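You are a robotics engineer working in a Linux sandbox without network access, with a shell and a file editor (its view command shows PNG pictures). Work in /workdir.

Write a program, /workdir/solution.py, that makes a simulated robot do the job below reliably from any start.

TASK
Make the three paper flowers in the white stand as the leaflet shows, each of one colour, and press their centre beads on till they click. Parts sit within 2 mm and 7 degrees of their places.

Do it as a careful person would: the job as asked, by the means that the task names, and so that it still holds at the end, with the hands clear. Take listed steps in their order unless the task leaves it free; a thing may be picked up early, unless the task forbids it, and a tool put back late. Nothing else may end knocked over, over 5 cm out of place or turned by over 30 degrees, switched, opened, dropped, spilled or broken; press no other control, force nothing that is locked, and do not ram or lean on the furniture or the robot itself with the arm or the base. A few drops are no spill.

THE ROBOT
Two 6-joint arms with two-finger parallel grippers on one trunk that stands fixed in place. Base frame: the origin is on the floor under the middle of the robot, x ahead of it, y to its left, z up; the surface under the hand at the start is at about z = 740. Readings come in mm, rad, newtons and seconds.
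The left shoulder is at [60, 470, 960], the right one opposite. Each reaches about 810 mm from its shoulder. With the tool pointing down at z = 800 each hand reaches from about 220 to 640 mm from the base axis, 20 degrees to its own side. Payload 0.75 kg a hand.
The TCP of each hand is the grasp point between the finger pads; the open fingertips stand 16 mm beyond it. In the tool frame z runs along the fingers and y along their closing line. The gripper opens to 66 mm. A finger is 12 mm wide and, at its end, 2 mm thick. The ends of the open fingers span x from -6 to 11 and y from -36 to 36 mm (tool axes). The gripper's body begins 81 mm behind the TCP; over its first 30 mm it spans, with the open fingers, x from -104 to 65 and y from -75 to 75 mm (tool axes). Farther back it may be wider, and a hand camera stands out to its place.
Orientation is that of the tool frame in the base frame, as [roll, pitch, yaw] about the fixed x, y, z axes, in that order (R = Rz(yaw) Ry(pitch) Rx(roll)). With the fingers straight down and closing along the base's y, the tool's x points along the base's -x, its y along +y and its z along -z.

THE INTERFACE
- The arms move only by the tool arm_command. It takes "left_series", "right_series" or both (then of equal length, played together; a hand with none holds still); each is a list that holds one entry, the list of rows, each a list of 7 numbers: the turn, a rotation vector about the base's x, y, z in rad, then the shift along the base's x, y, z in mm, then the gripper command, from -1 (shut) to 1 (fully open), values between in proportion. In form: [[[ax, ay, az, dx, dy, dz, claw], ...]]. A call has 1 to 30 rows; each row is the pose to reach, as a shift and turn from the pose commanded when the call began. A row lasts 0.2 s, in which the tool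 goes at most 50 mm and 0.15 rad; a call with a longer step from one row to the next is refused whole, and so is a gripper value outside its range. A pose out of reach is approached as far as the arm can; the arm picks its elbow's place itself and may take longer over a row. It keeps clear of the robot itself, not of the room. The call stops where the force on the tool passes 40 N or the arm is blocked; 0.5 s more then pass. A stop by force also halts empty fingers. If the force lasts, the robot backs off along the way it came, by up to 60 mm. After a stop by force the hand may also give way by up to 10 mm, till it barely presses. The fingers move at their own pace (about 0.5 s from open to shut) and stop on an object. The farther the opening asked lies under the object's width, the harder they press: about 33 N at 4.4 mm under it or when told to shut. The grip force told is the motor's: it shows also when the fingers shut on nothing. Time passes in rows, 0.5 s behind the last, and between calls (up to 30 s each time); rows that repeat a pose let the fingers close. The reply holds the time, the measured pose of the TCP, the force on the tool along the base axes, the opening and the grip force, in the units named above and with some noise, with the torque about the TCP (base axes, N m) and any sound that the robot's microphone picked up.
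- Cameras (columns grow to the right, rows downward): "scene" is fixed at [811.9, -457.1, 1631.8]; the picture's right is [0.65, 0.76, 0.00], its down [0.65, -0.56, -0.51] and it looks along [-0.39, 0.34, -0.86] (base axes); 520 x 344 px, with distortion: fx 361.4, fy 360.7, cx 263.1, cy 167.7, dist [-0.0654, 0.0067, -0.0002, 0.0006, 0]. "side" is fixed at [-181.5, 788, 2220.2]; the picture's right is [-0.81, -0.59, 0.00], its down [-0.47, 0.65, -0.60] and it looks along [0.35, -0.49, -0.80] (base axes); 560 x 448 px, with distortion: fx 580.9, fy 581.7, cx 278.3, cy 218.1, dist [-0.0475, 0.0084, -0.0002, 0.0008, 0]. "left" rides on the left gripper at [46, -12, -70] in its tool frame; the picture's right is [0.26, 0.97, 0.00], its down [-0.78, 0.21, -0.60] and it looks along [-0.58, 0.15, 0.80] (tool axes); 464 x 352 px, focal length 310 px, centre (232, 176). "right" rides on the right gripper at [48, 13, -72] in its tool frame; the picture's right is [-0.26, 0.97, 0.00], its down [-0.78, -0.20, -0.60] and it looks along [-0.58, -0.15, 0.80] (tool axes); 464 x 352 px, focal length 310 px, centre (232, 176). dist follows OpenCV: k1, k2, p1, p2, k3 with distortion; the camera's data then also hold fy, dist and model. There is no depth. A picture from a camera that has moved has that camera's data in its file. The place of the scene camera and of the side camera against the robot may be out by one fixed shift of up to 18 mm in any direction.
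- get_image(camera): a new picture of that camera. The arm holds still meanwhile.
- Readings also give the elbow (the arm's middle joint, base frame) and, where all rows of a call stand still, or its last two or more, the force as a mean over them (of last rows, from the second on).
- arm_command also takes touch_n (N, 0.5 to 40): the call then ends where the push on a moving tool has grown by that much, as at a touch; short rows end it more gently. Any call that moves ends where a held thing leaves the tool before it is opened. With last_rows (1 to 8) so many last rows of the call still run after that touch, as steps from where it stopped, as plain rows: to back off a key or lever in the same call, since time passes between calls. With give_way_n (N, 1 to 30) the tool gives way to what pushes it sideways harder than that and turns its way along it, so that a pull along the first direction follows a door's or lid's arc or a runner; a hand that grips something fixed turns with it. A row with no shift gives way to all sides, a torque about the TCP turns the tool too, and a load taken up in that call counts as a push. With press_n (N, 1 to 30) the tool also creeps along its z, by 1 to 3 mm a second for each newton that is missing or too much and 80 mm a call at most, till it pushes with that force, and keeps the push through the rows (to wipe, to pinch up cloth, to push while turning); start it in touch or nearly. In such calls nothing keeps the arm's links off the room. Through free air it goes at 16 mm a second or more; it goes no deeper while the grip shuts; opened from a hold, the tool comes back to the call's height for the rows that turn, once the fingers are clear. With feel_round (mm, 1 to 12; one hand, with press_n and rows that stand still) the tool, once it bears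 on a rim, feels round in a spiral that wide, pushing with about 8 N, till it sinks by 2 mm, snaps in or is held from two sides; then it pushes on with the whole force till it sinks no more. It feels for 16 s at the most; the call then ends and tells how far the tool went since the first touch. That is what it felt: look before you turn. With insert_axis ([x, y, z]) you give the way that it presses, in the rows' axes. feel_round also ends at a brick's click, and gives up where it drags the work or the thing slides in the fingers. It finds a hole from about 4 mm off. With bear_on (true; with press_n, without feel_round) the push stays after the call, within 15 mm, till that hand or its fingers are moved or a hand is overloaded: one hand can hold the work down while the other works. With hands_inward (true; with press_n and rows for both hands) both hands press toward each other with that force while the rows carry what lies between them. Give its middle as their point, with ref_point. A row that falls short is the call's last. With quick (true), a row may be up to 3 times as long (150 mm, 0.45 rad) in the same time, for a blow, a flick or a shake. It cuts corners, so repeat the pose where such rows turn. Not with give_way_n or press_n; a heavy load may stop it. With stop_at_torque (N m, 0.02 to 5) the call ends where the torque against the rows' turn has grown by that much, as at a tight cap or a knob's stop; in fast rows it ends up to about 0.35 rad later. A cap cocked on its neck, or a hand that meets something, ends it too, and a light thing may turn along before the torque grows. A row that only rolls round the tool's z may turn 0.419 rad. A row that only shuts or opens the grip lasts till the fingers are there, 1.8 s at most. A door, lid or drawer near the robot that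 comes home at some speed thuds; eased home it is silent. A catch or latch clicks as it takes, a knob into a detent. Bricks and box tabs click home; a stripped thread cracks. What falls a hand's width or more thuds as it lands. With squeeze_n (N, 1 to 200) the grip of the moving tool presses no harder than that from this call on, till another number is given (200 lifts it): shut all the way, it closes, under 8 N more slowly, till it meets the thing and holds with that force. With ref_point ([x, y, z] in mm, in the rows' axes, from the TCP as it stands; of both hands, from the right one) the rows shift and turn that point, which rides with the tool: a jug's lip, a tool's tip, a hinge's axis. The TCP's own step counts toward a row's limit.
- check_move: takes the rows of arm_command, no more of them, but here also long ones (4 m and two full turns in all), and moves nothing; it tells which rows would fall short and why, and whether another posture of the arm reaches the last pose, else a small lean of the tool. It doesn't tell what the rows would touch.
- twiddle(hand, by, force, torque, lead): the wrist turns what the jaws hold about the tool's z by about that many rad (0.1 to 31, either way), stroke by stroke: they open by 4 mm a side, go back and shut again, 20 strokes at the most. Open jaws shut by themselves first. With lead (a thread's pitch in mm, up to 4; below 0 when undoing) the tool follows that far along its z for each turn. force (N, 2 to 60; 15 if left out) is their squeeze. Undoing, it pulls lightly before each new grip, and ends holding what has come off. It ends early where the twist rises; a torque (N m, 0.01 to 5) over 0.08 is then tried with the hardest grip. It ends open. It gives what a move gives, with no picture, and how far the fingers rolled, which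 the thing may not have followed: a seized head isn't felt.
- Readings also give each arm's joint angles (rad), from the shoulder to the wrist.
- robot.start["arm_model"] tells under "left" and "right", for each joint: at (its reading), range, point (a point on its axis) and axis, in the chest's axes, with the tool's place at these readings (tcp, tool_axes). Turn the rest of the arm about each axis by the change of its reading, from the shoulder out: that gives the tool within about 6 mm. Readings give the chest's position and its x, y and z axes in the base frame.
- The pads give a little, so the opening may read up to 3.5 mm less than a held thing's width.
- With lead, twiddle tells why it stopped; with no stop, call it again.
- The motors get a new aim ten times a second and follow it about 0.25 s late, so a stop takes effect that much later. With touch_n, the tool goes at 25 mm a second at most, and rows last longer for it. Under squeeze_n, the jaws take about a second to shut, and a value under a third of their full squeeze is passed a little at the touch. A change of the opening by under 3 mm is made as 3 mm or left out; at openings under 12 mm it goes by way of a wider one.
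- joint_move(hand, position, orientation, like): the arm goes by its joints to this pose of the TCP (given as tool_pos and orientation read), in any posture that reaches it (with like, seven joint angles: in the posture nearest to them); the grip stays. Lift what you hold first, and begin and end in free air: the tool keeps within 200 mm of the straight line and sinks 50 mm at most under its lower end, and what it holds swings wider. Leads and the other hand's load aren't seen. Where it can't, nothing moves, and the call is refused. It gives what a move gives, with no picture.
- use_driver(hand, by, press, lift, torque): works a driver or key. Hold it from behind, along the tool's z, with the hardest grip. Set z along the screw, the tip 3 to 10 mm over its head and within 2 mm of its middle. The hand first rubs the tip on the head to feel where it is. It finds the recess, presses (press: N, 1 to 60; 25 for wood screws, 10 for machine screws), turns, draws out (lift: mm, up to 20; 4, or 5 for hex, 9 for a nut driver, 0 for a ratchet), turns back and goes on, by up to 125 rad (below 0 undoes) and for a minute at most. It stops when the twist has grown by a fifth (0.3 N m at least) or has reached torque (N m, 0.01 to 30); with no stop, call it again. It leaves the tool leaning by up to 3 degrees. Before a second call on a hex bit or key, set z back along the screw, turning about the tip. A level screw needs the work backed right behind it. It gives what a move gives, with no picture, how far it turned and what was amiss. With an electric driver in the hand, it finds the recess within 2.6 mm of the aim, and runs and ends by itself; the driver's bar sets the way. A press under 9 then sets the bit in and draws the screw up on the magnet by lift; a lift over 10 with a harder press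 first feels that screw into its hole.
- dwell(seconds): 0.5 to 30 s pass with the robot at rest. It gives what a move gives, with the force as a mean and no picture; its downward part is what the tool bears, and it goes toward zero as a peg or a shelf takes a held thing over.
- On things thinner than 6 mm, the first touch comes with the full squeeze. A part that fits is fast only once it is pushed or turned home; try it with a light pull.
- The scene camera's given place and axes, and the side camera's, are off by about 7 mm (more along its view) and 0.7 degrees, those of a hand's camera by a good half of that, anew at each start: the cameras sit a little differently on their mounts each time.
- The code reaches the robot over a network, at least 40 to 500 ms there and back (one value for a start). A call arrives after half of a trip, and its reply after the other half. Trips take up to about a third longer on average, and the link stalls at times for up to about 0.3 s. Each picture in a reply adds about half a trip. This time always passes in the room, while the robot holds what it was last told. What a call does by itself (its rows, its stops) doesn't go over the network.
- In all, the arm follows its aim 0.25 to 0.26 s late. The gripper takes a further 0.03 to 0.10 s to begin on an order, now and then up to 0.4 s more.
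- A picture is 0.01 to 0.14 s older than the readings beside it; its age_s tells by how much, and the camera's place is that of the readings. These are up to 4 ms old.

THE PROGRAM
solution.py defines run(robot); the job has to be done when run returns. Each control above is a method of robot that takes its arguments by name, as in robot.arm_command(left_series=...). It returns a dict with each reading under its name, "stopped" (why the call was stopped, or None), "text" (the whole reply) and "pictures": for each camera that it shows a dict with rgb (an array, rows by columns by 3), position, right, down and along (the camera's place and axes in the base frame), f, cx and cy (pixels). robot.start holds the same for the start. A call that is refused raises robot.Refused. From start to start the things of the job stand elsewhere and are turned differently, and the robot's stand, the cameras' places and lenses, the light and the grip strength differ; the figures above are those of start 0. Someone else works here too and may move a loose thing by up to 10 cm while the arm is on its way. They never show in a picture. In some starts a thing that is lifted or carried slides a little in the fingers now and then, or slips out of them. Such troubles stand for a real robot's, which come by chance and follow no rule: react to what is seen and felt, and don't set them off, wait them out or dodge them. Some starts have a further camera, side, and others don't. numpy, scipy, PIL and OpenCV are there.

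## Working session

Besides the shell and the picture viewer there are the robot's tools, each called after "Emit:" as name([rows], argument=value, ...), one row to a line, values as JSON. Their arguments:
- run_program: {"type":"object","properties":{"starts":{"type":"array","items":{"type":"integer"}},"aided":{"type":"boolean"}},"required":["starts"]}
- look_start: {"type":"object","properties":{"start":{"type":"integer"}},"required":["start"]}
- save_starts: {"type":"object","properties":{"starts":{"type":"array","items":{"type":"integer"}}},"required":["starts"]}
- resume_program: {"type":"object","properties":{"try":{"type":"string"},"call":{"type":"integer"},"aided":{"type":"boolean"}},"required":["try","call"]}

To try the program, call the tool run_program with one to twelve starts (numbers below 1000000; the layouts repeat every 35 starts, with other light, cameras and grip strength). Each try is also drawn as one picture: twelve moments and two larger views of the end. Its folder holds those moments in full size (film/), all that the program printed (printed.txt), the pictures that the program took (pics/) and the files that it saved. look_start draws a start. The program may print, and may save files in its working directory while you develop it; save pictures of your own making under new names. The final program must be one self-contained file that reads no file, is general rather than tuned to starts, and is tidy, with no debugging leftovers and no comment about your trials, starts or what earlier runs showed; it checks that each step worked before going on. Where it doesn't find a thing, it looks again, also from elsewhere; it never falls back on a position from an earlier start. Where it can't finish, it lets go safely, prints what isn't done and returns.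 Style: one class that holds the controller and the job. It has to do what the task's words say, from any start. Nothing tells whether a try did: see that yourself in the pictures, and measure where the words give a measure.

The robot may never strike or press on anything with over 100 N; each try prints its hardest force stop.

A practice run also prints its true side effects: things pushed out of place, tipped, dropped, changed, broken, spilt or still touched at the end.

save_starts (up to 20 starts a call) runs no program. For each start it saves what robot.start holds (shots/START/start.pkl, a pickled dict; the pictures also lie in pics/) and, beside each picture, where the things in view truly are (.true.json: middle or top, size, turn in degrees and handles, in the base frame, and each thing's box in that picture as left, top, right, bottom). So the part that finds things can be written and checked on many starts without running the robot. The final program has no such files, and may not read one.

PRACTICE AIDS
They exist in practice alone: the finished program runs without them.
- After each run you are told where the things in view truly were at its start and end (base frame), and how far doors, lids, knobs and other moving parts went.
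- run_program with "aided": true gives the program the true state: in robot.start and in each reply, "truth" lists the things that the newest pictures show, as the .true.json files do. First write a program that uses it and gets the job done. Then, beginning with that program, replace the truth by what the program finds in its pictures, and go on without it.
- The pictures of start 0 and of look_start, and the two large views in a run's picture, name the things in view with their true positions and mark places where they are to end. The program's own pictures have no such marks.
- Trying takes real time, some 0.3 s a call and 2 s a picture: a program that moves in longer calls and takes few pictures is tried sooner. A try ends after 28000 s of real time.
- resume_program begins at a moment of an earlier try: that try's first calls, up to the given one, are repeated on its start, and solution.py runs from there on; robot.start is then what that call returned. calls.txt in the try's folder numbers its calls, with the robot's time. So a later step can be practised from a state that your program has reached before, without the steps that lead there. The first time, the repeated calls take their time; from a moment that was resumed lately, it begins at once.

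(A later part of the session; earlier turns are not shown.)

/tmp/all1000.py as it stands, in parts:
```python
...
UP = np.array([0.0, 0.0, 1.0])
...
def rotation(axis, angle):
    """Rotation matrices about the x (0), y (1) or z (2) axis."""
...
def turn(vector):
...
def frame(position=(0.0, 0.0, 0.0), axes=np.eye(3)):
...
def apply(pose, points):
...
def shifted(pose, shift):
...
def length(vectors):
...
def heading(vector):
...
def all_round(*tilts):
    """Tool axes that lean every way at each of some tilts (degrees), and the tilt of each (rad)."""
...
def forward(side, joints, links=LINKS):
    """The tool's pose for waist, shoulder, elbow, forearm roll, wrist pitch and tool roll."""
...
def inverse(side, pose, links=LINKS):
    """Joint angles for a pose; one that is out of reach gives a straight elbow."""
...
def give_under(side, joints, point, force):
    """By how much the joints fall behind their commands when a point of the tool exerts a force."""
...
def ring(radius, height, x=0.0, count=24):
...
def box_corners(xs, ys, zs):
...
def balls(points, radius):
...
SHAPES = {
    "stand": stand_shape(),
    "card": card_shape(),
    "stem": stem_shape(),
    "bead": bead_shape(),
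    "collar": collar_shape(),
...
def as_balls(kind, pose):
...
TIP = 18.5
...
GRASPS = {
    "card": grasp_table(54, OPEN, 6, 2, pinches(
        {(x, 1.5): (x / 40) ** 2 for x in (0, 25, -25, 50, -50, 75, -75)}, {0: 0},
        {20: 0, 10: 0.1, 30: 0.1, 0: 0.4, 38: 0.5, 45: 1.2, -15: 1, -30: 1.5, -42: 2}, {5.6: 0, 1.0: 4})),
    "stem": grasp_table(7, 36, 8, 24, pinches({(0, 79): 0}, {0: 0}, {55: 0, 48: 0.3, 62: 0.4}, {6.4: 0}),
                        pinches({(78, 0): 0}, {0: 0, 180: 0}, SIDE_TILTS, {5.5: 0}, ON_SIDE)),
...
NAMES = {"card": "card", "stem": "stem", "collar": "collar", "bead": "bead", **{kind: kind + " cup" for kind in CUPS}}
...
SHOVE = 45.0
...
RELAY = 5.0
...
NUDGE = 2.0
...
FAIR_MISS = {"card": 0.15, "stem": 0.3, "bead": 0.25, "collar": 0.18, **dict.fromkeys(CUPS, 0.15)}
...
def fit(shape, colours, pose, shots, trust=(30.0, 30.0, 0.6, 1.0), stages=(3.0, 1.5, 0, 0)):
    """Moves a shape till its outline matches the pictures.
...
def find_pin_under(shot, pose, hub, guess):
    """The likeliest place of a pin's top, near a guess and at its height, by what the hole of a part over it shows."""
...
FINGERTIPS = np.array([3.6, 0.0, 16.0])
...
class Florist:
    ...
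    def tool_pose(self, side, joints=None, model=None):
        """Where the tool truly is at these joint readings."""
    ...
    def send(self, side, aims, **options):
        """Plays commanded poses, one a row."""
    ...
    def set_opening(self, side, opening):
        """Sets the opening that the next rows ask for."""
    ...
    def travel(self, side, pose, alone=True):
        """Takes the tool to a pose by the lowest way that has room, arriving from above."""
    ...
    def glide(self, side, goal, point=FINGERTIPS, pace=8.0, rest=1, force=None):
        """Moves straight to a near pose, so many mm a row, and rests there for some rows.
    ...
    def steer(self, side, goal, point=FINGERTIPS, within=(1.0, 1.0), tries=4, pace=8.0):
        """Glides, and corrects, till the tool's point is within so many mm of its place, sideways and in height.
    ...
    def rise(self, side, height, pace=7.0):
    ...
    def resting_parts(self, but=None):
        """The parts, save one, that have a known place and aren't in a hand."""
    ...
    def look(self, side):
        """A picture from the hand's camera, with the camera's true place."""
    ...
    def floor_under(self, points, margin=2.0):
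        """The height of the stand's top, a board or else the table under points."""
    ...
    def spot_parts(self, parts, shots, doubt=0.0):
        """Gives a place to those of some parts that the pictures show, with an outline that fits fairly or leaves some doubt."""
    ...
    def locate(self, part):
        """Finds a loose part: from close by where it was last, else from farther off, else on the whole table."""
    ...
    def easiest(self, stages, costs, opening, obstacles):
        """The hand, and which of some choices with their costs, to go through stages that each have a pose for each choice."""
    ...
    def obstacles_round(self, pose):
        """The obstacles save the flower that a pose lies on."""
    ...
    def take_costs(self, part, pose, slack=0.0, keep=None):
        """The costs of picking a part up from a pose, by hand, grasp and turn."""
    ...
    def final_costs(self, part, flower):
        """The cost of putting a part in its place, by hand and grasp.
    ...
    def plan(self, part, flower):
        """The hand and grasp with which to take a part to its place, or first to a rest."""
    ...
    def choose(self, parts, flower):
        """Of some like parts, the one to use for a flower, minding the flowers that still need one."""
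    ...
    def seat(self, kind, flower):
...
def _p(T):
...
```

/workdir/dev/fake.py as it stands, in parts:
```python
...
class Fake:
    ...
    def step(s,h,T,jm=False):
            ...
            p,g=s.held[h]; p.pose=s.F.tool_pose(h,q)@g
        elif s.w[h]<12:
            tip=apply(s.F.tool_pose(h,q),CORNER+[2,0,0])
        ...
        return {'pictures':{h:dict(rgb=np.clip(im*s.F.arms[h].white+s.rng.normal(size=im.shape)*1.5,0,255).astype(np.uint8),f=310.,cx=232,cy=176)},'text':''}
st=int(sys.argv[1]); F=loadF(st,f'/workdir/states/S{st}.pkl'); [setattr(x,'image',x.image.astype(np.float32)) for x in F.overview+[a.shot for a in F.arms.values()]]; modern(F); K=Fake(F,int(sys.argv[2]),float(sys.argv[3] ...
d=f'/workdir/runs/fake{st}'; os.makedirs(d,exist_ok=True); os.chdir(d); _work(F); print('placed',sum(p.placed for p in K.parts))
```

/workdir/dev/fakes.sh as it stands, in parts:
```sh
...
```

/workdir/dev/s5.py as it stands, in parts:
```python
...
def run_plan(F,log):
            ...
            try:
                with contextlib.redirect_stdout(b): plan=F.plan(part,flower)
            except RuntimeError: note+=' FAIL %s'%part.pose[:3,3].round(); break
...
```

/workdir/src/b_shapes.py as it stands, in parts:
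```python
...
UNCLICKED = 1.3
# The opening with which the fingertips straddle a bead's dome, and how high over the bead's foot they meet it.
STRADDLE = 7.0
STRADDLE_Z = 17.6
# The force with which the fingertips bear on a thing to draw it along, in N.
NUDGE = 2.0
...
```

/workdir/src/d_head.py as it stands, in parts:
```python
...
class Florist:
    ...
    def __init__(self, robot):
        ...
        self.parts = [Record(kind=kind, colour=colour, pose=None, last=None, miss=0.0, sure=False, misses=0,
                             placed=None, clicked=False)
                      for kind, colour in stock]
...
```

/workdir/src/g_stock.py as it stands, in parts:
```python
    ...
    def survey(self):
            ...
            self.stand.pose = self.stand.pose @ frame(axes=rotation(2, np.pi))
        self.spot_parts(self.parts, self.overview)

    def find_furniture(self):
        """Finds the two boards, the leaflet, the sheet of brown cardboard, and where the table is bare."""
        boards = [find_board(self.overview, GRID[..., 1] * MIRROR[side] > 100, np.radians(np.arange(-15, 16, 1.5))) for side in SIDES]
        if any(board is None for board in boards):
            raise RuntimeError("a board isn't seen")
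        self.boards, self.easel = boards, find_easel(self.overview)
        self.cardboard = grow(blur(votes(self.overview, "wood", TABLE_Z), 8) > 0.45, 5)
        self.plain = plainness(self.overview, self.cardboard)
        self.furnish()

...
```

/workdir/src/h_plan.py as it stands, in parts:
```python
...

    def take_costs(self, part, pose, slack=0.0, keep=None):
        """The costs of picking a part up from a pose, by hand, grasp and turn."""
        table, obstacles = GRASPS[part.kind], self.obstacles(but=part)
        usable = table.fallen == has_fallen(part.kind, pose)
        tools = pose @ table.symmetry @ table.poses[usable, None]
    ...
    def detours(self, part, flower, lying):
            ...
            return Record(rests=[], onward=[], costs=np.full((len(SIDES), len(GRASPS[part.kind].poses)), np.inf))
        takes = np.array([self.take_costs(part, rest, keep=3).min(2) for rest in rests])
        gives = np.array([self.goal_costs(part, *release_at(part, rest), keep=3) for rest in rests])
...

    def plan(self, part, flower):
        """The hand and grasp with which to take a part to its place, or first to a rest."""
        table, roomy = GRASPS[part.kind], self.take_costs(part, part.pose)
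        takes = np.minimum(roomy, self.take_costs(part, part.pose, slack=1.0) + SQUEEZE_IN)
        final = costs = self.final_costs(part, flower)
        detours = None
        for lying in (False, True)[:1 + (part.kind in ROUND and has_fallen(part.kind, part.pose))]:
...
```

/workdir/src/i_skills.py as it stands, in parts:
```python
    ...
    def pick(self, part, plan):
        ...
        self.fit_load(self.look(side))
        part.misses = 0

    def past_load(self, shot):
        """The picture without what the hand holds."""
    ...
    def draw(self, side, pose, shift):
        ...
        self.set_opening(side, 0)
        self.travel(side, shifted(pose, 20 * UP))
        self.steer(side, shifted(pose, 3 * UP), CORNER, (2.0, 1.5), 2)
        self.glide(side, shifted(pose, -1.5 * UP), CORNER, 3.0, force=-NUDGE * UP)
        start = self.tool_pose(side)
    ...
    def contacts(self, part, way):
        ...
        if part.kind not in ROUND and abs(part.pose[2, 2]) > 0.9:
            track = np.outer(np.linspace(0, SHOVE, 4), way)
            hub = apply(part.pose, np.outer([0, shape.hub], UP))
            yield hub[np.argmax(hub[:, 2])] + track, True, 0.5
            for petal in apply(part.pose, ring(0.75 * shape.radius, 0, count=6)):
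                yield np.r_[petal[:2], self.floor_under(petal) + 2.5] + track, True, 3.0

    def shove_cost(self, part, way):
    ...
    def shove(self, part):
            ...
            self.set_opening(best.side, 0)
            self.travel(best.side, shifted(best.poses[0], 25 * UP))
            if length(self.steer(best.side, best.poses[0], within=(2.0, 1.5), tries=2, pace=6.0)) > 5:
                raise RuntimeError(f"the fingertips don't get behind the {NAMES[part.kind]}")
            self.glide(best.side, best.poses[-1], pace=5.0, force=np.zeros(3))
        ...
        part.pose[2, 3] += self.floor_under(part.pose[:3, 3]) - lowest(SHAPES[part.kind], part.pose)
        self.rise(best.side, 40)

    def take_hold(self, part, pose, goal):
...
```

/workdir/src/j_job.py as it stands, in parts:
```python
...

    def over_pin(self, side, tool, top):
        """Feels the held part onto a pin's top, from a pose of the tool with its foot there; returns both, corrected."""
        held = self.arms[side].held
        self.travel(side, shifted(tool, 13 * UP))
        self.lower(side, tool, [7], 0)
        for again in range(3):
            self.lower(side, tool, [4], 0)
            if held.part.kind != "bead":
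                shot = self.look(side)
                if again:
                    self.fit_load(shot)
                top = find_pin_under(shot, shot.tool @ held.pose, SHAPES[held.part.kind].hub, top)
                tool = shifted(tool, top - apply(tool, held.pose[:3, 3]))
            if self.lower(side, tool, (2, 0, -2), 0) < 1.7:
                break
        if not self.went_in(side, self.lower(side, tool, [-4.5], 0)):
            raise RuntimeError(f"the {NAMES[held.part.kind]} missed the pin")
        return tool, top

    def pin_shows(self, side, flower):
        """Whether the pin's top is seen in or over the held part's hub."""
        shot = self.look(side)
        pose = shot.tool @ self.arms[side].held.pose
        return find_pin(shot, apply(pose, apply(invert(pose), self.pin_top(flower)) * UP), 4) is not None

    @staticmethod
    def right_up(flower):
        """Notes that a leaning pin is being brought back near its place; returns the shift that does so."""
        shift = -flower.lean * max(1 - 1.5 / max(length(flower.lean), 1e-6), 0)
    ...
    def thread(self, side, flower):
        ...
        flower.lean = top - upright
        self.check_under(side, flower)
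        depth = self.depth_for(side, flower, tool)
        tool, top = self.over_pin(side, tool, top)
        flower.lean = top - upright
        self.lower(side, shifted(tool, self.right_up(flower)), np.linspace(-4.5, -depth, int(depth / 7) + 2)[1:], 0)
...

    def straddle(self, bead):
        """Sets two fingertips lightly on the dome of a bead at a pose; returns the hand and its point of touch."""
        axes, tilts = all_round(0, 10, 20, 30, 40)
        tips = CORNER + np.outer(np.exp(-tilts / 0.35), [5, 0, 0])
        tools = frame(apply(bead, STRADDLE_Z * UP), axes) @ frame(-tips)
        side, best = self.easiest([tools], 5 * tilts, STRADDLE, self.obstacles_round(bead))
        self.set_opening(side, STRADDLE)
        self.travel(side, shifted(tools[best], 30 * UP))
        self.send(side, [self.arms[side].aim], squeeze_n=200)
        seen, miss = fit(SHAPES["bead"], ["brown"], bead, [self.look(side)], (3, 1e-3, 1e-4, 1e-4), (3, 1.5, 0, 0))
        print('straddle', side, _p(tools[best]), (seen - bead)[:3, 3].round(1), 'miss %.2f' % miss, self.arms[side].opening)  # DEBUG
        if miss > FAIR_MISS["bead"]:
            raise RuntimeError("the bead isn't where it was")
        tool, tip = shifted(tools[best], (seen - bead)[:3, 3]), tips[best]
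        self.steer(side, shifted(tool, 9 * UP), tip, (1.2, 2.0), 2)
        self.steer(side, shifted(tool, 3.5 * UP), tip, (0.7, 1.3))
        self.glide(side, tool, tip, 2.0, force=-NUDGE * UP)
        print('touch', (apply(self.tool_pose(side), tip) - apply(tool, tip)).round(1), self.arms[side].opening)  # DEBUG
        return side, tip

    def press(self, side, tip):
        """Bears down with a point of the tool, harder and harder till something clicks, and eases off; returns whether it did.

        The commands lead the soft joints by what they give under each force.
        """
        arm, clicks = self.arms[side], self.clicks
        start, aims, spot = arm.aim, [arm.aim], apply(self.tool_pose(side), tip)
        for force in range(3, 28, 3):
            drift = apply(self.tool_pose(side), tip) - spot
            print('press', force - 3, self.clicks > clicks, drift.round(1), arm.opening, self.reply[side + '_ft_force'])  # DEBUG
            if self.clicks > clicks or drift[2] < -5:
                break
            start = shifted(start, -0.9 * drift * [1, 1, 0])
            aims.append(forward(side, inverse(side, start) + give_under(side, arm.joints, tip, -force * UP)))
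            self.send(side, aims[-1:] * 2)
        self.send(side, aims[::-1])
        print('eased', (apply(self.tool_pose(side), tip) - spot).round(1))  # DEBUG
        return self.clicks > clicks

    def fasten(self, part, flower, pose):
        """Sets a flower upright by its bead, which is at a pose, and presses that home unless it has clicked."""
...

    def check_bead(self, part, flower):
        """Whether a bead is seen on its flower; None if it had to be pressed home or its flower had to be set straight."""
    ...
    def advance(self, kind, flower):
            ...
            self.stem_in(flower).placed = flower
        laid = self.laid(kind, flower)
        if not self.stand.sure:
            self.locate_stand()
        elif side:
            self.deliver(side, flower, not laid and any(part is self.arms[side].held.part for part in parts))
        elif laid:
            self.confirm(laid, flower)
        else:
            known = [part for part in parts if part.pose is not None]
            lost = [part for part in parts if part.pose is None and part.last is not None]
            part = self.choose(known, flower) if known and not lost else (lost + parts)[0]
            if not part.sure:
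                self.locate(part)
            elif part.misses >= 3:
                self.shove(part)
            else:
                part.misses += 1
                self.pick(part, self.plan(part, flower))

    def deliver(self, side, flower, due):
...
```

```bash
cd /workdir && for s in 52 53 54 55 56 57 58 59 60 61 62 63; do echo "--- $s"; awk '/TEST/{f=1} f' runs/032_start$s/trace.txt | grep -E "TEST|^(shove|nudge|SHOVED|Trouble|  \[)" | cut -c1-150; done; awk '/^== call.* bead /{f=1} /TEST/{f=0} f' runs/032_start53/trace.txt | cut -c1-150 | head -70
```

```text
--- 52
== call 296 t 480 TEST middle hub
shove middle left [-0.92 -0.38  0.  ] True 4.1 [334.3, 421.4, 768.6] tilt 37.0 az 120 yaw 120.0
nudge left [-41.6 -17.2   0. ] 0.4 [-44.9 -20.4  -1.5] [-0.  -1.1 -1.4]
SHOVED middle hub [327.3, 433.5, 748.0] tilt 0.0 az 0 yaw 3.0 want [-42. -17.  -8.] got [-9. -2.  0.] up 1.00
== call 309 t 506 TEST bead push
shove bead right [0.92 0.38 0.  ] False 1.9 [449.2, -76.8, 767.9] tilt 25.0 az 105 yaw 105.0
SHOVED bead push [458.3, -61.1, 740.0] tilt 0.0 az 0 yaw 0.4 want [42. 17.  0.] got [2. 3. 8.] up 0.00
--- 53
== call 384 t 675 TEST small petal
shove small left [-0.38 -0.92  0.  ] True 4.4 [541.9, 293.9, 768.9] tilt 12.0 az -120 yaw -120.0
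nudge left [-17.2 -41.6   0. ] 0.4 [-18.3 -46.6   0.5] [0.8 0.9 2. ]
SHOVED small petal [549.8, 287.8, 748.0] tilt 0.0 az 0 yaw 1.7 want [-17. -42.   0.] got [ 2. -2.  0.] up 1.00
--- 54
== call 351 t 613 TEST collar hub
SHOVED collar hub [388.5, -349.8, 748.0] tilt 0.0 az 0 yaw 30.2 want [0. 0. 0.] got [-0.  0.  0.] up 1.00
== call 356 t 620 TEST large push
SHOVED large push [521.5, 284.3, 748.0] tilt 0.0 az 0 yaw 41.6 want [0. 0. 0.] got [-2.  3.  0.] up 1.00
--- 55
== call 328 t 701 TEST large petal
SHOVED large petal [449.0, 197.9, 748.0] tilt 0.0 az 0 yaw 29.3 want [0. 0. 0.] got [-0.  0.  0.] up 1.00
== call 334 t 718 TEST small hub
shove small left [-0.38 -0.92  0.  ] True 2.5 [535.2, 103.5, 770.4] tilt 25.0 az -75 yaw -75.0
nudge left [-17.2 -41.6   0. ] 0.4 [-24.7 -45.5  -3.2] [-0.1  0.5 -2.7]
SHOVED small hub [538.1, 92.8, 748.0] tilt 0.0 az 0 yaw 43.0 want [-17. -42.  -8.] got [ -7. -22.  -0.] up 0.69
--- 56
== call 354 t 646 TEST middle hub
SHOVED middle hub [360.7, 406.0, 748.0] tilt 0.0 az 0 yaw -13.0 want [0. 0. 0.] got [0. 0. 0.] up 1.00
== call 358 t 655 TEST bead push
shove bead right [-0.38 -0.92  0.  ] False 1.8 [555.3, -131.4, 769.9] tilt 25.0 az -15 yaw -15.0
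Trouble: the fingertips don't get behind the bead.
--- 57
== call 362 t 712 TEST small petal
SHOVED small petal [358.6, 249.5, 748.0] tilt 0.0 az 0 yaw 14.3 want [0. 0. 0.] got [-0. -0.  0.] up 1.00
--- 58
== call 300 t 520 TEST collar hub
SHOVED collar hub [393.6, -252.6, 748.0] tilt 0.0 az 0 yaw 30.0 want [0. 0. 0.] got [ 0. -0.  0.] up 1.00
== call 305 t 529 TEST large push
shove large right [0.38 0.92 0.  ] False 3.8 [291.7, 57.7, 760.9] tilt 25.0 az 75 yaw 75.0
  [337] heard: thud
SHOVED large push [309.4, 104.4, 740.0] tilt 0.0 az 0 yaw 39.7 want [17. 42.  0.] got [ -51. -586.    0.] up 1.00
--- 59
--- 60
== call 302 t 510 TEST middle hub
shove middle right [-0.92  0.38  0.  ] True 3.0 [476.2, 40.9, 760.6] tilt 37.0 az 15 yaw 15.0
nudge right [-41.6  17.2   0. ] 0.4 [-47.   21.2  -1.9] [-1.7  0.2 -3.2]
SHOVED middle hub [489.7, 44.5, 740.0] tilt 0.0 az 0 yaw 37.6 want [-42.  17.   0.] got [-17.   9.   0.] up 1.00
== call 315 t 540 TEST bead push
shove bead right [ 0.71 -0.71  0.  ] False 1.3 [365.8, -192.8, 770.9] tilt 12.0 az -150 yaw -150.0
SHOVED bead push [378.5, -204.8, 755.5] tilt 90.0 az -169 yaw -168.7 want [ 32. -32.   0.] got [ 28. -33.   0.] up 0.00
--- 61
== call 382 t 708 TEST small petal
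shove small left [-0.38  0.92  0.  ] True 4.1 [622.6, 253.8, 768.9] tilt 12.0 az 0 yaw 0.0
nudge left [-17.2  41.6   0. ] 0.4 [-16.3  45.8  -2.5] [-0.2  0.8 -1.3]
SHOVED small petal [634.6, 243.1, 748.0] tilt 0.0 az 0 yaw 53.3 want [-17.  42.   0.] got [-2.  1.  0.] up 1.00
--- 62
== call 337 t 705 TEST collar hub
SHOVED collar hub [432.7, -309.1, 748.0] tilt 0.0 az 0 yaw 32.2 want [0. 0. 0.] got [0. 1. 0.] up 1.00
--- 63
== call 323 t 566 TEST large petal
shove large left [-0.71 -0.71  0.  ] True 5.7 [683.1, 347.1, 759.9] tilt 25.0 az 15 yaw 15.0
nudge left [-31.8 -31.8   0. ] 0.4 [-36.7 -37.1  -3.5] [ 0.8 -2.   1.7]
SHOVED large petal [710.8, 337.7, 740.0] tilt 0.0 az 0 yaw 24.3 want [-32. -32.   0.] got [-2.  2.  0.] up 1.00
== call 334 t 585 TEST small hub
SHOVED small hub [407.0, 298.0, 748.0] tilt 11.5 az 18 yaw 14.8 want [0. 0. 0.] got [ 1.  2. -0.] up 1.00
== call 313 t 555 bead yellow
travel left 930 2.0 300
   pic 80 call 315 left views_of
travel left 880 4.8 338
   pic 81 call 317 left views_of
loose brown [354.  -8.] 745.0 bead 0.039 [354.4, -8.3, 741.1] tilt 2.7 az -99 yaw 0.0
== call 317 t 561 bead yellow
plan bead left cost 1.1 take 0.4 grasp 1 direct
travel left 830 0.9 446
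   pic 82 call 320 left pick
check bead [354.3, -8.8, 740.0] tilt 0.0 az 0 yaw 0.0 -> [354.4, -9.5, 740.0] tilt 0.0 az 0 yaw 0.0 0.026
shut bead left 14.2 miss [ 0.  -0.2  1. ] [346.5, -9.5, 763.4] tilt 22.0 az 0 yaw 0.0
   pic 83 call 327 left pick
load bead moved [ 0.  -0.4  0. ] turn [-0. -0.  0.] miss 0.042 shown 0.83 14.2
== call 327 t 580 bead yellow
travel left 830 2.6 145
   pic 84 call 329 left peek
load bead moved [ 0.1 -0.2  0. ] turn [-0.  0. -0.] miss 0.031 shown 0.83 14.2
pin score 0.98
sight [-0.9 -0.3  0. ]
depth 6.0
  lowered 7 [ 0.6 -0.3  1.3]
  lowered 4 [0.4 0.2 0.5]
  lowered 2 [0.3 0.1 1. ]
  lowered 0 [1.5 0.1 0.9]
  lowered -2 [ 1.9 -0.8  3.2]
  lowered 4 [-0.2  0.2 -0.8]
  lowered 2 [-0.2  0.2  1.2]
  lowered 0 [ 0.9 -0.6  1. ]
  lowered -2 [ 1.8 -1.   3. ]
  lowered 4 [0.2 0.2 0.3]
  lowered 2 [-0.5 -0.  -0. ]
  lowered 0 [ 0.7 -0.7  1.2]
  lowered -2 [ 1.4 -0.4  2.6]
  lowered -4.5 [ 0.7 -0.6 -0.2]
   pic 85 call 352 left went_in
load bead moved [2.1 0.  4.2] turn [ -3.9 -12.4   0.3] miss 0.040 shown 0.78 13.9
Trouble: the bead missed the pin.
== call 354 t 627 bead yellow
travel left 980 2.0 506
   pic 86 call 357 left peek
load bead moved [-1.3  3.9  0.8] turn [30.  10.  -0.1] miss 0.082 shown 0.79 13.9
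pin score 0.98
sight [ 0.2 -0.3  0. ]
travel left 930 2.0 283
   pic 87 call 359 left peek
load bead moved [-0.   0.1  0. ] turn [ 0.  0. -0.] miss 0.033 shown 0.79 13.9
pin score 0.96
sight [-0.3 -0.6  0. ]
depth 2.9
  lowered 7 [-1.4  0.  -0.4]
  lowered 4 [-0.3 -0.4  1.2]
  lowered 2 [0.9 0.5 3.1]
  lowered 0 [ 2.1 -0.2  4.9]
  lowered 4 [-0.1 -0.5  0.9]
  lowered 2 [ 0.3 -0.1  1.3]
  lowered 0 [-1.4  0.9 -1.9]
  lowered -2 [ 0.2  0.2 -1.9]
  lowered -4.5 [0.3 0.2 0.6]
   pic 88 call 380 left went_in
load bead moved [-0.2  2.3  7.8] turn [20.5  0.6 -0.1] miss 0.038 shown 0.83 13.9
Trouble: the bead missed the pin.
== call 382 t 672 bead yellow
Trouble: the bead sits badly in the fingers.
```

```bash
cd /workdir && cat dev/z7.py; grep -h "straddle$" runs/032_start5{2,6,9}/trace.txt | head -8
```

```text
exec(open('/workdir/dev/off.py').read())
out=[];lab=[]
for a in sys.argv[1].split():
    st,i=a.rsplit(':',1); s=shots_of(st)[int(i)]
    im=bgr(s)
    if len(sys.argv)>4 and s.held: outline(im,s,SHAPES[s.held[0]],s.tool@s.held[2])
    out.append(im); lab.append(a[-9:])
mont(out,"view/a.png",int(sys.argv[2]),float(sys.argv[3]),lab)
   pic 72 call 283 right straddle
   pic 75 call 290 right straddle
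   pic 77 call 295 right straddle
   pic 70 call 273 left straddle
   pic 72 call 290 left straddle
   pic 74 call 312 left straddle
   pic 77 call 335 left straddle
   pic 90 call 345 right straddle
```

```bash
cd /workdir && cat > dev/w5.py <<'E'
import sys,glob,re
for f in sorted(glob.glob(f'/workdir/runs/{sys.argv[1]}_start*/trace.txt')):
    segs=open(f).read().split('== call')[1:]
    for s in segs:
        h=s.split('\n')[0].split()
        if len(h)<5 or h[3] not in sys.argv[2].split(','): continue
        L=[(float(m[0]),[float(x) for x in m[1].split()]) for m in re.findall(r'lowered (\S+) \[(.*?)\]',s)]
        if not L: continue
        tr=re.findall(r'Trouble: (.*)',s); ld=re.findall(r'went_in\nload \w+ moved (\[.*?\]) turn (\[.*?\])',s)
        print(f.split('start')[1][:2],h[0],h[3],h[4][:2],' '.join('%g:%.1f'%(a,b[2]) for a,b in L if -5<a<=0),'|',' '.join(ld[0]).replace('  ',' ') if ld else '',tr or '')
E
python3 dev/w5.py 032 bead; python3 dev/w5.py 032 collar,large,middle,small | awk 'NF>16 || /\[.the/' ; python3 dev/z7.py "032_start52:72 032_start52:77 032_start56:70 032_start53:84 032_start53:85 032_start59:90" 3 1
```

```text
52 263 bead pu 0:0.5 -2:-0.3 -4.5:0.9 | [-0.2 -0.3 -3.1] [-1.9 0.1 -0. ] 
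53 327 bead ye 0:0.9 -2:3.2 0:1.0 -2:3.0 0:1.2 -2:2.6 -4.5:-0.2 | [2.1 0. 4.2] [ -3.9 -12.4  0.3] ['the bead missed the pin.']
53 354 bead ye 0:4.9 0:-1.9 -2:-1.9 -4.5:0.6 | [-0.2 2.3 7.8] [20.5 0.6 -0.1] ['the bead missed the pin.']
54 287 bead pi 0:0.0 -2:-0.4 -4.5:-0.7 | [0. 0. 0.] [-0. -0. 0.] 
55 287 bead pu 0:-0.0 -2:0.2 -4.5:-0.6 | [ 0. -0.1 0. ] [-0. 0. 0.] 
56 249 bead ye 0:-0.6 -2:1.0 -4.5:-0.2 | [0. 0.1 0. ] [ 0. 0. -0.] 
57 318 bead pi 0:0.1 -2:2.7 0:1.3 -2:3.0 0:1.6 -2:0.4 -4.5:-1.1 | [-0. 0. 0.] [0. 0. 0.] 
58 262 bead pu 0:-1.4 -2:0.6 -4.5:-0.4 | [0.1 0. 0. ] [-0. 0. 0.] 
59 322 bead ye 0:1.5 -2:-0.2 -4.5:-1.4 | [ 0.1 -0.1 -0. ] [ 0. 0. -0.] 
60 260 bead pi 0:0.6 -2:-1.2 -4.5:-0.8 | [0. 0.1 0. ] [ 0. -0. 0.] 
61 338 bead pu 0:-0.5 -2:0.3 -4.5:1.1 -4.5:1.0 | [0. 0. 0.] [-0. -0. -0.] 
62 291 bead ye 0:1.1 -2:0.5 -4.5:-1.2 | [0.1 0.1 0. ] [-0. -0. 0.] 
63 286 bead pi 0:0.4 -2:-0.3 -4.5:1.4 | [-0. -0.1 0. ] [-0. -0. -0.] 
60 164 large pi 0:-0.3 -2:1.2 -4.5:1.0 | [ 0.  0.1 -0. ] [ 0.  0. -0.1] 
```

View /workdir/view/a.png

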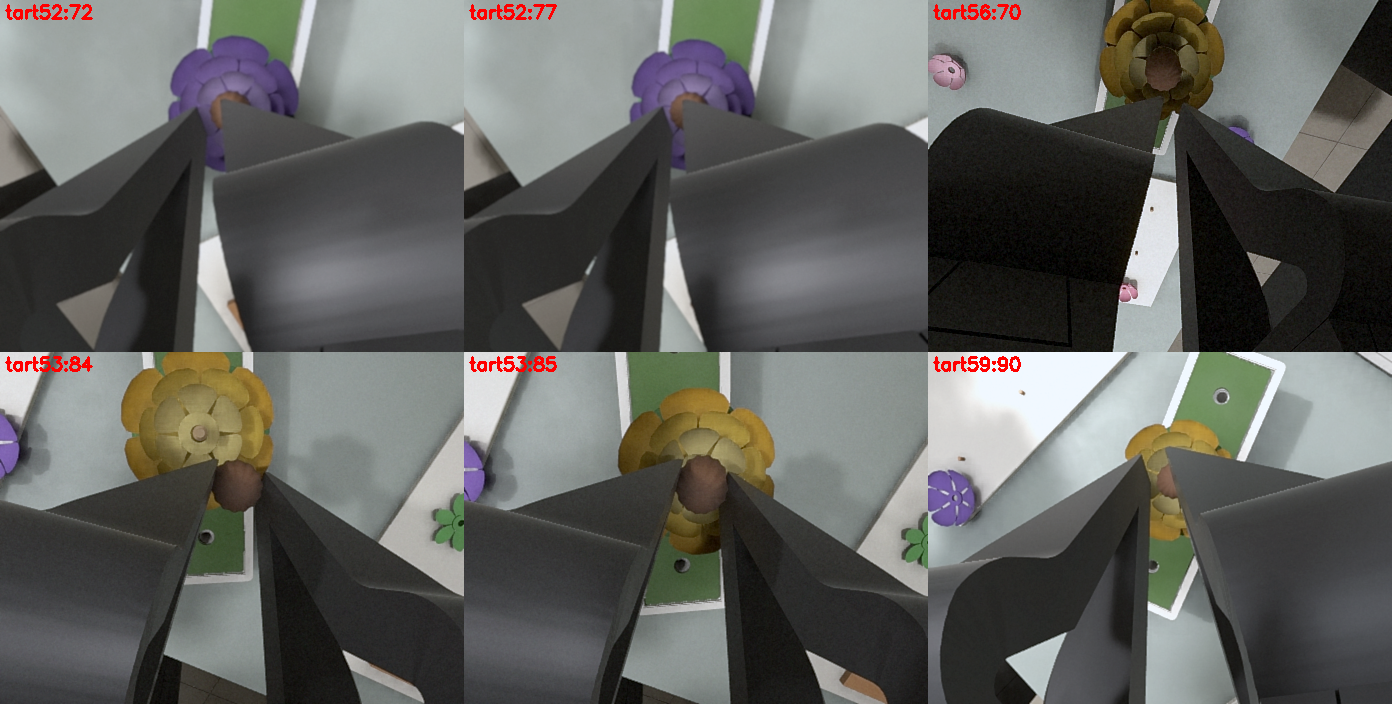

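```bash
cd /workdir && awk '/TEST large push/{f=1} f' runs/032_start58/trace.txt | cut -c1-140 | head -24; awk '/TEST bead push/{f=1} f' runs/032_start56/trace.txt | cut -c1-140 | head; cat dev/lg.py | head -12; python3 dev/lg.py 032_start56 right 360 366 | cut -c1-200; (python3 dev/s5.py 0 2 3 4 5 6 7 8 9 10 11 12 13 14 15 16 > /tmp/a.txt 2>&1 &  python3 dev/s5.py 17 18 19 22 23 24 25 26 27 28 29 30 31 32 33 34 > /tmp/b.txt 2>&1; wait); cat /tmp/a.txt /tmp/b.txt | grep -E "FAIL|\*|NOREST|UNSEEN" | tr '|' '\n' | grep -E "^[0-9]|FAIL|\*|NOREST|UNSEEN" | cut -c1-110
```

```text
== call 305 t 529 TEST large push
shove large right [0.38 0.92 0.  ] False 3.8 [291.7, 57.7, 760.9] tilt 25.0 az 75 yaw 75.0
travel right 1030 -1.1 726
travel right 880 1.4 704
   pic 76 call 313 left views_of
   pic 77 call 315 left views_of
patches []
   pic 78 call 317 left views_of
   pic 79 call 320 left views_of
   pic 80 call 323 left views_of
patches []
  [337] heard: thud
patches []
loose pink [ 260. -482.] 745.0 large 0.037 [259.1, -481.4, 741.9] tilt 2.0 az 23 yaw 6.3
patches [(0.89, [260.0, -482.0, 755.0]), (0.11, [408.0, 32.0, 869.0])]
   pic 101 call 368 right views_of
   pic 102 call 370 right views_of
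loose pink [ 250. -484.] 745.0 large 0.048 [257.6, -482.2, 739.7] tilt 3.1 az 8 yaw 5.9
SHOVED large push [309.4, 104.4, 740.0] tilt 0.0 az 0 yaw 39.7 want [17. 42.  0.] got [ -51. -586.    0.] up 1.00
The three flowers are made.
calls 371 pics 103 clock 657.6 real s 1038 cpu 71 MB 272
== call 358 t 655 TEST bead push
   pic 80 call 361 right views_of
   pic 81 call 364 right views_of
loose brown [ 560. -148.] 745.0 bead 0.015 [564.1, -156.2, 757.2] tilt 88.8 az 114 yaw 114.8
shove bead right [-0.38 -0.92  0.  ] False 1.8 [555.3, -131.4, 769.9] tilt 25.0 az -15 yaw -15.0
Trouble: the fingertips don't get behind the bead.
Not done: the bead of the yellow flower.
calls 367 pics 82 clock 683.2 real s 1092 cpu 59 MB 275
"""lg.py run side from to: the calls"""
exec(open('/workdir/dev/off.py').read())
run,side,a,b=sys.argv[1],sys.argv[2],int(sys.argv[3]),int(sys.argv[4])
L=pickle.load(open(f'/workdir/runs/{run}/log.pkl','rb'))[1]
for i in range(a-1,b):
    n,k,r=L[i]
    if n=='get_image': print(i+1,'pic'); continue
    rows=k.get(side+'_series',[[None]])[0]
    print(i+1,n[:3],len(rows),None if rows[-1] is None else (np.round(rows[-1][3:6],1),round((rows[-1][6]+1)*33,1)),k.get('squeeze_n'),'pos',r[side+'_tool_pos'],'open',r[side+'_grip_width'],'gf',r[side+'_grasp_force'],'F',r[side+'_ft_force'])
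360 arm 15 (array([ 277.9,  290.4, -270.6]), 66.0) None pos [560.9, -159.4, 805.8] open 66.1 gf 0.0 F [-3.7, -1.1, 1.4]
361 pic
362 arm 21 (array([-18.1,  -5.2,   0.2]), 66.0) None pos [541.6, -165.7, 791.5] open 66.1 gf 0.0 F [6.5, 4.7, -2.9]
363 arm 19 (array([ -5.7,  10.8, -10.6]), 66.0) None pos [539.1, -152.4, 799.1] open 66.1 gf 0.0 F [0.7, 1.1, 2.3]
364 pic
365 arm 4 (array([17.5, 12.1, -6.4]), 0.0) None pos [551.5, -140.3, 786.3] open 48.3 gf 0.0 F [-4.3, -4.6, 0.7]
366 arm 5 (array([ -0.1,   7.3, -20.7]), 0.0) None pos [556.5, -133.9, 774.2] open 18.6 gf 0.1 F [-5.0, -5.0, 6.5]
3 8s bead ye: FAIL [ 618. -125.  754.]
4 11s card None: r12.2/1.7 g72 l4.3/2.6 g58 
 bead ye: FAIL [ 421. -107.  753.]
13 79s middle pu: l7.5/0.3 g2 r2.0/0.3 g2 
 middle ye: l19.1/11.8 g71* r2.0/0.3 g2 
16 14s collar pi: r7.3/0.5 g0 l0.6/0.5 g2 
 bead ye: FAIL [645. -38. 755.]
23 36s collar pi: r7.8/0.7 g8 l1.3/0.4 g0 
 bead pi: r15.9/6.5 g20* l1.2/0.3 g0 
 bead ye: r16.3/7.5 g6* r1.2/0.1 g0
28 29s collar pi: r6.9/0.4 g2 l0.8/0.6 g2 
 bead ye: FAIL [386. -64. 755.]
33 29s card None: r12.5/1.9 g76 l4.5/2.4 g56 
 bead pu: r17.5/4.5 g16* r7.9/0.9 g6 l1.0/0.1 g0 
 bead ye: FAIL [571.  -3. 748.]
```

```bash
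cd /workdir && cat dev/ed.py && sed -n 75,82p src/b_shapes.py && sed -n 108,126p src/a_geometry.py && sed -n 160,170p src/a_geometry.py && grep -n "clicks\|STRADDLE" src/*.py dev/off.py dev/fake.py | cut -c1-120
```

```text
def sub(f,*pairs):
    f='/workdir/src/'+f+'.py'; s=open(f).read()
    for a,b in pairs:
        assert s.count(a)==1,(f,a,s.count(a))
        s=s.replace(a,b)
    open(f,'w').write(s)
def between(f,a,b,new):
    f='/workdir/src/'+f+'.py'; s=open(f).read(); assert s.count(a)==1,(a,s.count(a)); i=s.index(a); j=s.index(b,i) if b else len(s); open(f,'w').write(s[:i]+new+s[j:])


def bead_shape(radius=7.5, waist=11.0, height=18.5):
    dome = [(radius * np.cos(a), waist + (height - waist) * np.sin(a)) for a in np.linspace(0, 1.45, 7)]
    return make_shape([rings((radius - 0.2, 0), (radius, 0.4), *dome)], radius=radius, height=height,
                      balls=balls(box_corners([0], [0], [6.5, 11.5]), 8))


    return np.arctan2(vector[..., 1], vector[..., 0])


def leaning(azimuth, tilt):
    """Tool axes with the fingers tilted toward the azimuth and the camera on their upper side."""
    return rotation(2, azimuth) @ rotation(1, -np.asarray(tilt)) @ np.diag([1.0, -1.0, -1.0])


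def all_round(*tilts):
    """Tool axes that lean every way at each of some tilts (degrees), and the tilt of each (rad)."""
    each = np.radians(np.repeat(tilts, 24))
    return leaning(np.tile(np.arange(24) * np.pi / 12, len(tilts)), each), each


def looks_down(poses):
    """Whether the hand's camera sees the things between the fingers from above."""
    return poses[..., 2, :3] @ [-0.6, 0.0, 0.8] < -0.55


    turns = Rotation.from_matrix(nudged[:, :3, :3] @ here[:3, :3].T).as_rotvec()
    return np.c_[nudged[:, :3, 3] - here[:3, 3], turns].T / 1e-5


def give_under(side, joints, point, force):
    """By how much the joints fall behind their commands when a point of the tool exerts a force."""
    lever = jacobian(side, joints)
    lever = lever[:3] + np.cross(lever[3:].T, forward(side, joints)[:3, :3] @ point).T
    return force @ lever / 1000 / STIFFNESS


src/b_shapes.py:286:# How far over its seat a bead lies before it clicks.
src/b_shapes.py:289:STRADDLE = 7.0
src/b_shapes.py:290:STRADDLE_Z = 17.6
src/d_head.py:37:        self.clicks = 0
src/f_move.py:6:        self.clicks += "snap" in reply.get("text", "")
src/j_job.py:194:        tools = frame(apply(bead, STRADDLE_Z * UP), axes) @ frame(-tips)
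src/j_job.py:195:        side, best = self.easiest([tools], 5 * tilts, STRADDLE, self.obstacles_round(bead))
src/j_job.py:196:        self.set_opening(side, STRADDLE)
src/j_job.py:211:        """Bears down with a point of the tool, harder and harder till something clicks, and eases off;
src/j_job.py:215:        arm, clicks = self.arms[side], self.clicks
src/j_job.py:219:            print('press', force - 3, self.clicks > clicks, drift.round(1), arm.opening, self.reply[sid
src/j_job.py:220:            if self.clicks > clicks or drift[2] < -5:
src/j_job.py:227:        return self.clicks > clicks
dev/off.py:39:    F.clicks=0; F.cardboard=grow(blur(votes(F.overview,"wood",TABLE_Z),8)>0.45,5); F.furnish()
dev/off.py:50:    F.clicks=0; F.cardboard=grow(blur(votes(F.overview,"wood",TABLE_Z),8)>0.45,5); F.furnish(); return F
dev/fake.py:42:                    under=p.pose[2,3]+STRADDLE_Z-tip[2]
dev/fake.py:45:                        if under<6 and apply(s.tool(h),CORNER+[2,0,0])[2]>p.pose[2,3]+STRADDLE_Z+.2: s.q[
```

```bash
cd /workdir && cp -r src src_old9 && python3 - <<'E'
exec(open('/workdir/dev/ed.py').read())
between('j_job','    def straddle(self, bead):','    def check_bead(','''    def straddle(self, bead):
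        """Lets the dome of a bead at a pose nest lightly between two fingertips; returns the hand and the dome's middle in its frame.

        Where the tool has to lean, it leans along the closing line, so that the push can still go straight down.
        """
        axes, tilts = all_round(0, 10, 20, 29, 38)
        axes, tilts = (axes[:, None] @ rotation(2, [np.pi / 2, -np.pi / 2])).reshape(-1, 3, 3), np.repeat(tilts, 2)
        shape, gaps = SHAPES["bead"], STRADDLE + 6 * tilts
        middles = FINGERTIPS * [1, 1, 0] + np.outer(TIP + np.sqrt(shape.radius ** 2 - gaps ** 2 / 4), UP)
        tools = frame(apply(bead, shape.waist * UP) + 2 * axes[..., 2] * [1, 1, 0], axes) @ frame(-middles)
        side, best = self.easiest([tools], 7 * tilts, gaps.max(), self.obstacles_round(bead))
        self.set_opening(side, 45)
        self.travel(side, shifted(tools[best], 22 * UP))
        seen, miss = fit(shape, ["brown"], bead, [self.look(side)], (3, 1e-3, 1e-4, 1e-4), (3, 1.5, 0, 0))
        print('straddle', side, _p(tools[best]), (seen - bead)[:3, 3].round(1), 'miss %.2f' % miss, gaps[best].round(1))  # DEBUG
        if miss > FAIR_MISS["bead"] + 0.25 * (length((seen - bead)[:3, 3]) < 2):
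            raise RuntimeError("the bead isn't where it was")
        tool, middle = shifted(tools[best], (seen - bead)[:3, 3]), middles[best]
        self.set_opening(side, gaps[best])
        self.send(side, [self.arms[side].aim] * 2, squeeze_n=200)
        self.steer(side, shifted(tool, 9 * UP), middle, (1.2, 2.0), 2)
        self.steer(side, shifted(tool, 3.5 * UP), middle, (0.7, 1.3))
        self.glide(side, shifted(tool, -UP), middle, 2.0, force=-NUDGE * UP)
        print('touch', (apply(self.tool_pose(side), middle) - apply(tool, middle)).round(1), self.arms[side].opening)  # DEBUG
        return side, middle

    def press(self, side, point):
        """Bears down on the bead with a point of the tool, harder and harder till it clicks, and eases off.

        The commands lead the soft joints by what they give under each force.
        """
        arm = self.arms[side]
        start, aims, spot, trim = arm.aim, [arm.aim], apply(self.tool_pose(side), point), np.zeros(3)
        for force in range(3, 31, 3):
            drift = apply(self.tool_pose(side), point) - spot
            print('press', force - 3, self.bead.clicked, drift.round(1), arm.opening, self.reply[side + '_ft_force'])  # DEBUG
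            if self.bead.clicked or drift[2] < -8 or length(drift[:2]) > 6:
                break
            trim = np.r_[trim[:2] - 0.7 * drift[:2], np.clip(drift[2], -4, 0) - 1]
            aims.append(forward(side, inverse(side, shifted(start, trim)) + give_under(side, arm.joints, point, -force * UP)))
            self.send(side, aims[-1:] * 2)
        self.send(side, aims[::-1])
        print('eased', (apply(self.tool_pose(side), point) - spot).round(1))  # DEBUG

    def fasten(self, part, flower, pose):
        """Sets a flower upright by its bead, which is at a pose, and presses that home unless it has clicked."""
        self.bead = part
        side, point = self.straddle(pose)
        if length(flower.lean) > 2:
            self.glide(side, shifted(self.tool_pose(side), -flower.lean), point, 2.0, force=-NUDGE * UP)
            flower.lean = np.zeros(3)
        if not part.clicked:
            self.press(side, point)
        self.glide(side, shifted(self.tool_pose(side), 5 * UP), point, 2.0, force=np.zeros(3))
        self.set_opening(side, 45)
        self.rise(side, 22)
        if not part.clicked:
            raise RuntimeError("the bead hasn't clicked")

''')
between('j_job','    def over_pin(self, side, tool, top):','    def pin_shows(','''    def over_pin(self, side, tool, top):
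        """Feels the held part onto a pin's top, from a pose of the tool with its foot there; returns both, corrected.

        The pin shows through the hub of a cup or collar. A bead hides it, and is tried a little to either side instead.
        """
        held = self.arms[side].held
        aside = 1.3 * rotation(2, heading(tool[:3, 0]) + np.pi / 2 * (held.tries - 1))[:, 0]
        self.travel(side, shifted(tool, 13 * UP))
        self.lower(side, tool, [7], 0)
        for step in (0, 1, -2):
            if held.part.kind == "bead":
                top = top + step * aside
                tool = shifted(tool, step * aside)
            self.lower(side, tool, [4], 0)
            if held.part.kind != "bead":
                shot = self.look(side)
                if step:
                    self.fit_load(shot)
                top = find_pin_under(shot, shot.tool @ held.pose, SHAPES[held.part.kind].hub, top)
                tool = shifted(tool, top - apply(tool, held.pose[:3, 3]))
            free = self.lower(side, tool, (2, 0, -2), 0) < 1.7
            if free:
                break
        if not ((free or held.part.kind != "bead") and self.went_in(side, self.lower(side, tool, [-4.5], 0))):
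            raise RuntimeError(f"the {NAMES[held.part.kind]} missed the pin")
        return tool, top

''')
sub('j_job',('''        self.check_under(side, flower)
''','''        self.check_under(side, flower)
        if kind == "bead":
            self.bead = self.arms[side].held.part
'''),
('''        laid = self.laid(kind, flower)
        if not self.stand.sure:
''','''        laid = self.laid(kind, flower)
        shaded = [part for part in self.resting_parts() if part.shaded and part.misses < 3 and kind == "stem"]
        if not self.stand.sure:
'''),
('''            self.confirm(laid, flower)
        else:
''','''            self.confirm(laid, flower)
        elif shaded:
            self.fetch(shaded[0], flower, due=False)
        else:
'''),
('''            part = self.choose(known, flower) if known and not lost else (lost + parts)[0]
            if not part.sure:
                self.locate(part)
            elif part.misses >= 3:
                self.shove(part)
            else:
                part.misses += 1
                self.pick(part, self.plan(part, flower))
''','''            self.fetch(self.choose(known, flower) if known and not lost else (lost + parts)[0], flower, due=True)

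    def fetch(self, part, flower, due):
        """Does the next thing toward getting a loose part into a hand, to go to its place if it is due there, else aside."""
        if not part.sure:
            self.locate(part)
        elif part.misses >= 3:
            self.shove(part)
        else:
            part.misses += 1
            self.pick(part, self.plan(part, flower, due))
'''))
sub('f_move',('''        self.clicks += "snap" in reply.get("text", "")
''','''        if self.bead and "snap" in reply["text"]:
            self.bead.clicked = True
'''))
sub('d_head',('        self.clicks = 0\n','        self.bead = None\n'),('placed=None, clicked=False)','shaded=False, placed=None, clicked=False)'))
sub('b_shapes',('radius=radius, height=height,\n                      balls=balls(box_corners([0], [0], [6.5','radius=radius, waist=waist, height=height,\n                      balls=balls(box_corners([0], [0], [6.5'),
('''# The opening with which the fingertips straddle a bead's dome, and how high over the bead's foot they meet it.
STRADDLE = 7.0
STRADDLE_Z = 17.6
''','''# The opening with which upright fingertips straddle a bead's dome.
STRADDLE = 7.5
'''))
sub('h_plan',('''    def take_costs(self, part, pose, slack=0.0, keep=None):
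        """The costs of picking a part up from a pose, by hand, grasp and turn."""
        table, obstacles = GRASPS[part.kind], self.obstacles(but=part)
''','''    def take_costs(self, part, pose, slack=0.0, keep=None, later=False):
        """The costs of picking a part up from a pose, now or later when the flowers stand, by hand, grasp and turn."""
        table, obstacles = GRASPS[part.kind], self.obstacles(but=part)
        if later:
            obstacles = np.concatenate([obstacles, *(as_balls("large", self.seat("large", flower)) for flower in self.flowers)])
'''),
('self.take_costs(part, rest, keep=3).min(2)','self.take_costs(part, rest, keep=3, later=part.shaded).min(2)'),
('''    def plan(self, part, flower):
        """The hand and grasp with which to take a part to its place, or first to a rest."""
''','''    def plan(self, part, flower, due):
        """The hand and grasp with which to take a part to its place if it is due there, or first to a rest."""
'''),
('final = costs = self.final_costs(part, flower)\n        detours = None','final = costs = self.final_costs(part, flower) + (0 if due else np.inf)\n        detours = None'))
sub('g_stock',('''        self.spot_parts(self.parts, self.overview)
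''','''        self.spot_parts(self.parts, self.overview)
        self.note_shade()

    def note_shade(self):
        """Marks the parts that the flowers would keep the hands from, which are moved aside before the stems go up."""
        for part in self.resting_parts():
            if part.kind not in ("card", "stem"):
                now, later = (self.take_costs(part, part.pose, later=later).min() for later in (False, True))
                part.shaded = later > now + RELAY
                print('shaded', part.kind, part.colour, _p(part.pose), now.round(1), later.round(1)) if later > now + 2 else None  # DEBUG
'''))
sub('i_skills',('        part.misses = 0\n\n    def past_load','        part.misses, part.shaded = 0, False\n\n    def past_load'),
('''            for petal in apply(part.pose, ring(0.75 * shape.radius, 0, count=6)):
                yield np.r_[petal[:2], self.floor_under(petal) + 2.5] + track, True, 3.0
''',''),
('''            track = np.outer(np.linspace(0, SHOVE, 4), way)
            hub = apply(part.pose, np.outer([0, shape.hub], UP))
            yield hub[np.argmax(hub[:, 2])] + track, True, 0.5
''','''            hub = apply(part.pose, np.outer([0, shape.hub], UP))
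            yield hub[np.argmax(hub[:, 2])] + np.outer(np.linspace(0, SHOVE, 4), way), True, 2.0
'''),
('''            self.travel(best.side, shifted(best.poses[0], 25 * UP))
''','''            self.travel(best.side, shifted(best.poses[0], 25 * UP))
            self.shut(best.side, 30)
'''),
('''        self.rise(best.side, 40)
''','''        self.rise(best.side, 20)
        self.open_to(best.side, 25)
        self.rise(best.side, 20)
'''),
('''        self.travel(side, shifted(pose, 20 * UP))
''','''        self.travel(side, shifted(pose, 20 * UP))
        self.shut(side, 30)
'''))
s=open('dev/off.py').read().replace("F.clicks=0;","F.bead=None; [p.__dict__.setdefault('shaded',False) for p in F.parts];"); open('dev/off.py','w').write(s)
s=open('dev/s5.py').read().replace("F.plan(part,flower)","F.plan(part,flower,True)"); open('dev/s5.py','w').write(s)
s=open('dev/fake.py').read()
s=s.replace("CORNER+[2,0,0]","[3.6,0,TIP+6]").replace("STRADDLE_Z","11").replace("elif s.w[h]<12:","elif 5<s.w[h]<12:").replace("modern(F); K=","modern(F); F.note_shade(); K=")
open('dev/fake.py','w').write(s)
E
cat > dev/w6.py <<'E'
exec(open('/workdir/dev/off.py').read())
for st in map(int,sys.argv[1:]):
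    F=loadS(st); F.parts[0].pose=F.seat('card',None); t=time.time(); print(st,end=' '); F.note_shade()
print('%.1f'%(time.time()-t))
E
python3 dev/w6.py 0 2 3 4 5 6 7 8 9 10 11 12 13 14 15 16 17 18 19 22 23 24 25 26 27 28 29 30 31 32 33 34;  time dev/fakes.sh 13 22
```

```text
0 2 3 4 5 6 7 8 9 10 11 12 13 14 15 16 17 18 19 22 23 24 25 26 27 28 29 30 31 32 33 34 3.5
22: The three flowers are made. calls 592 t 956  0 touches
13: the bead isn't in its place. 13 a brown bead isn't seen. Traceback (most recent call last): TimeoutError: dev limit calls 1282 t 2203  0 touches
real	3m19.310s
user	4m0.253s
sys	0m3.579s
```

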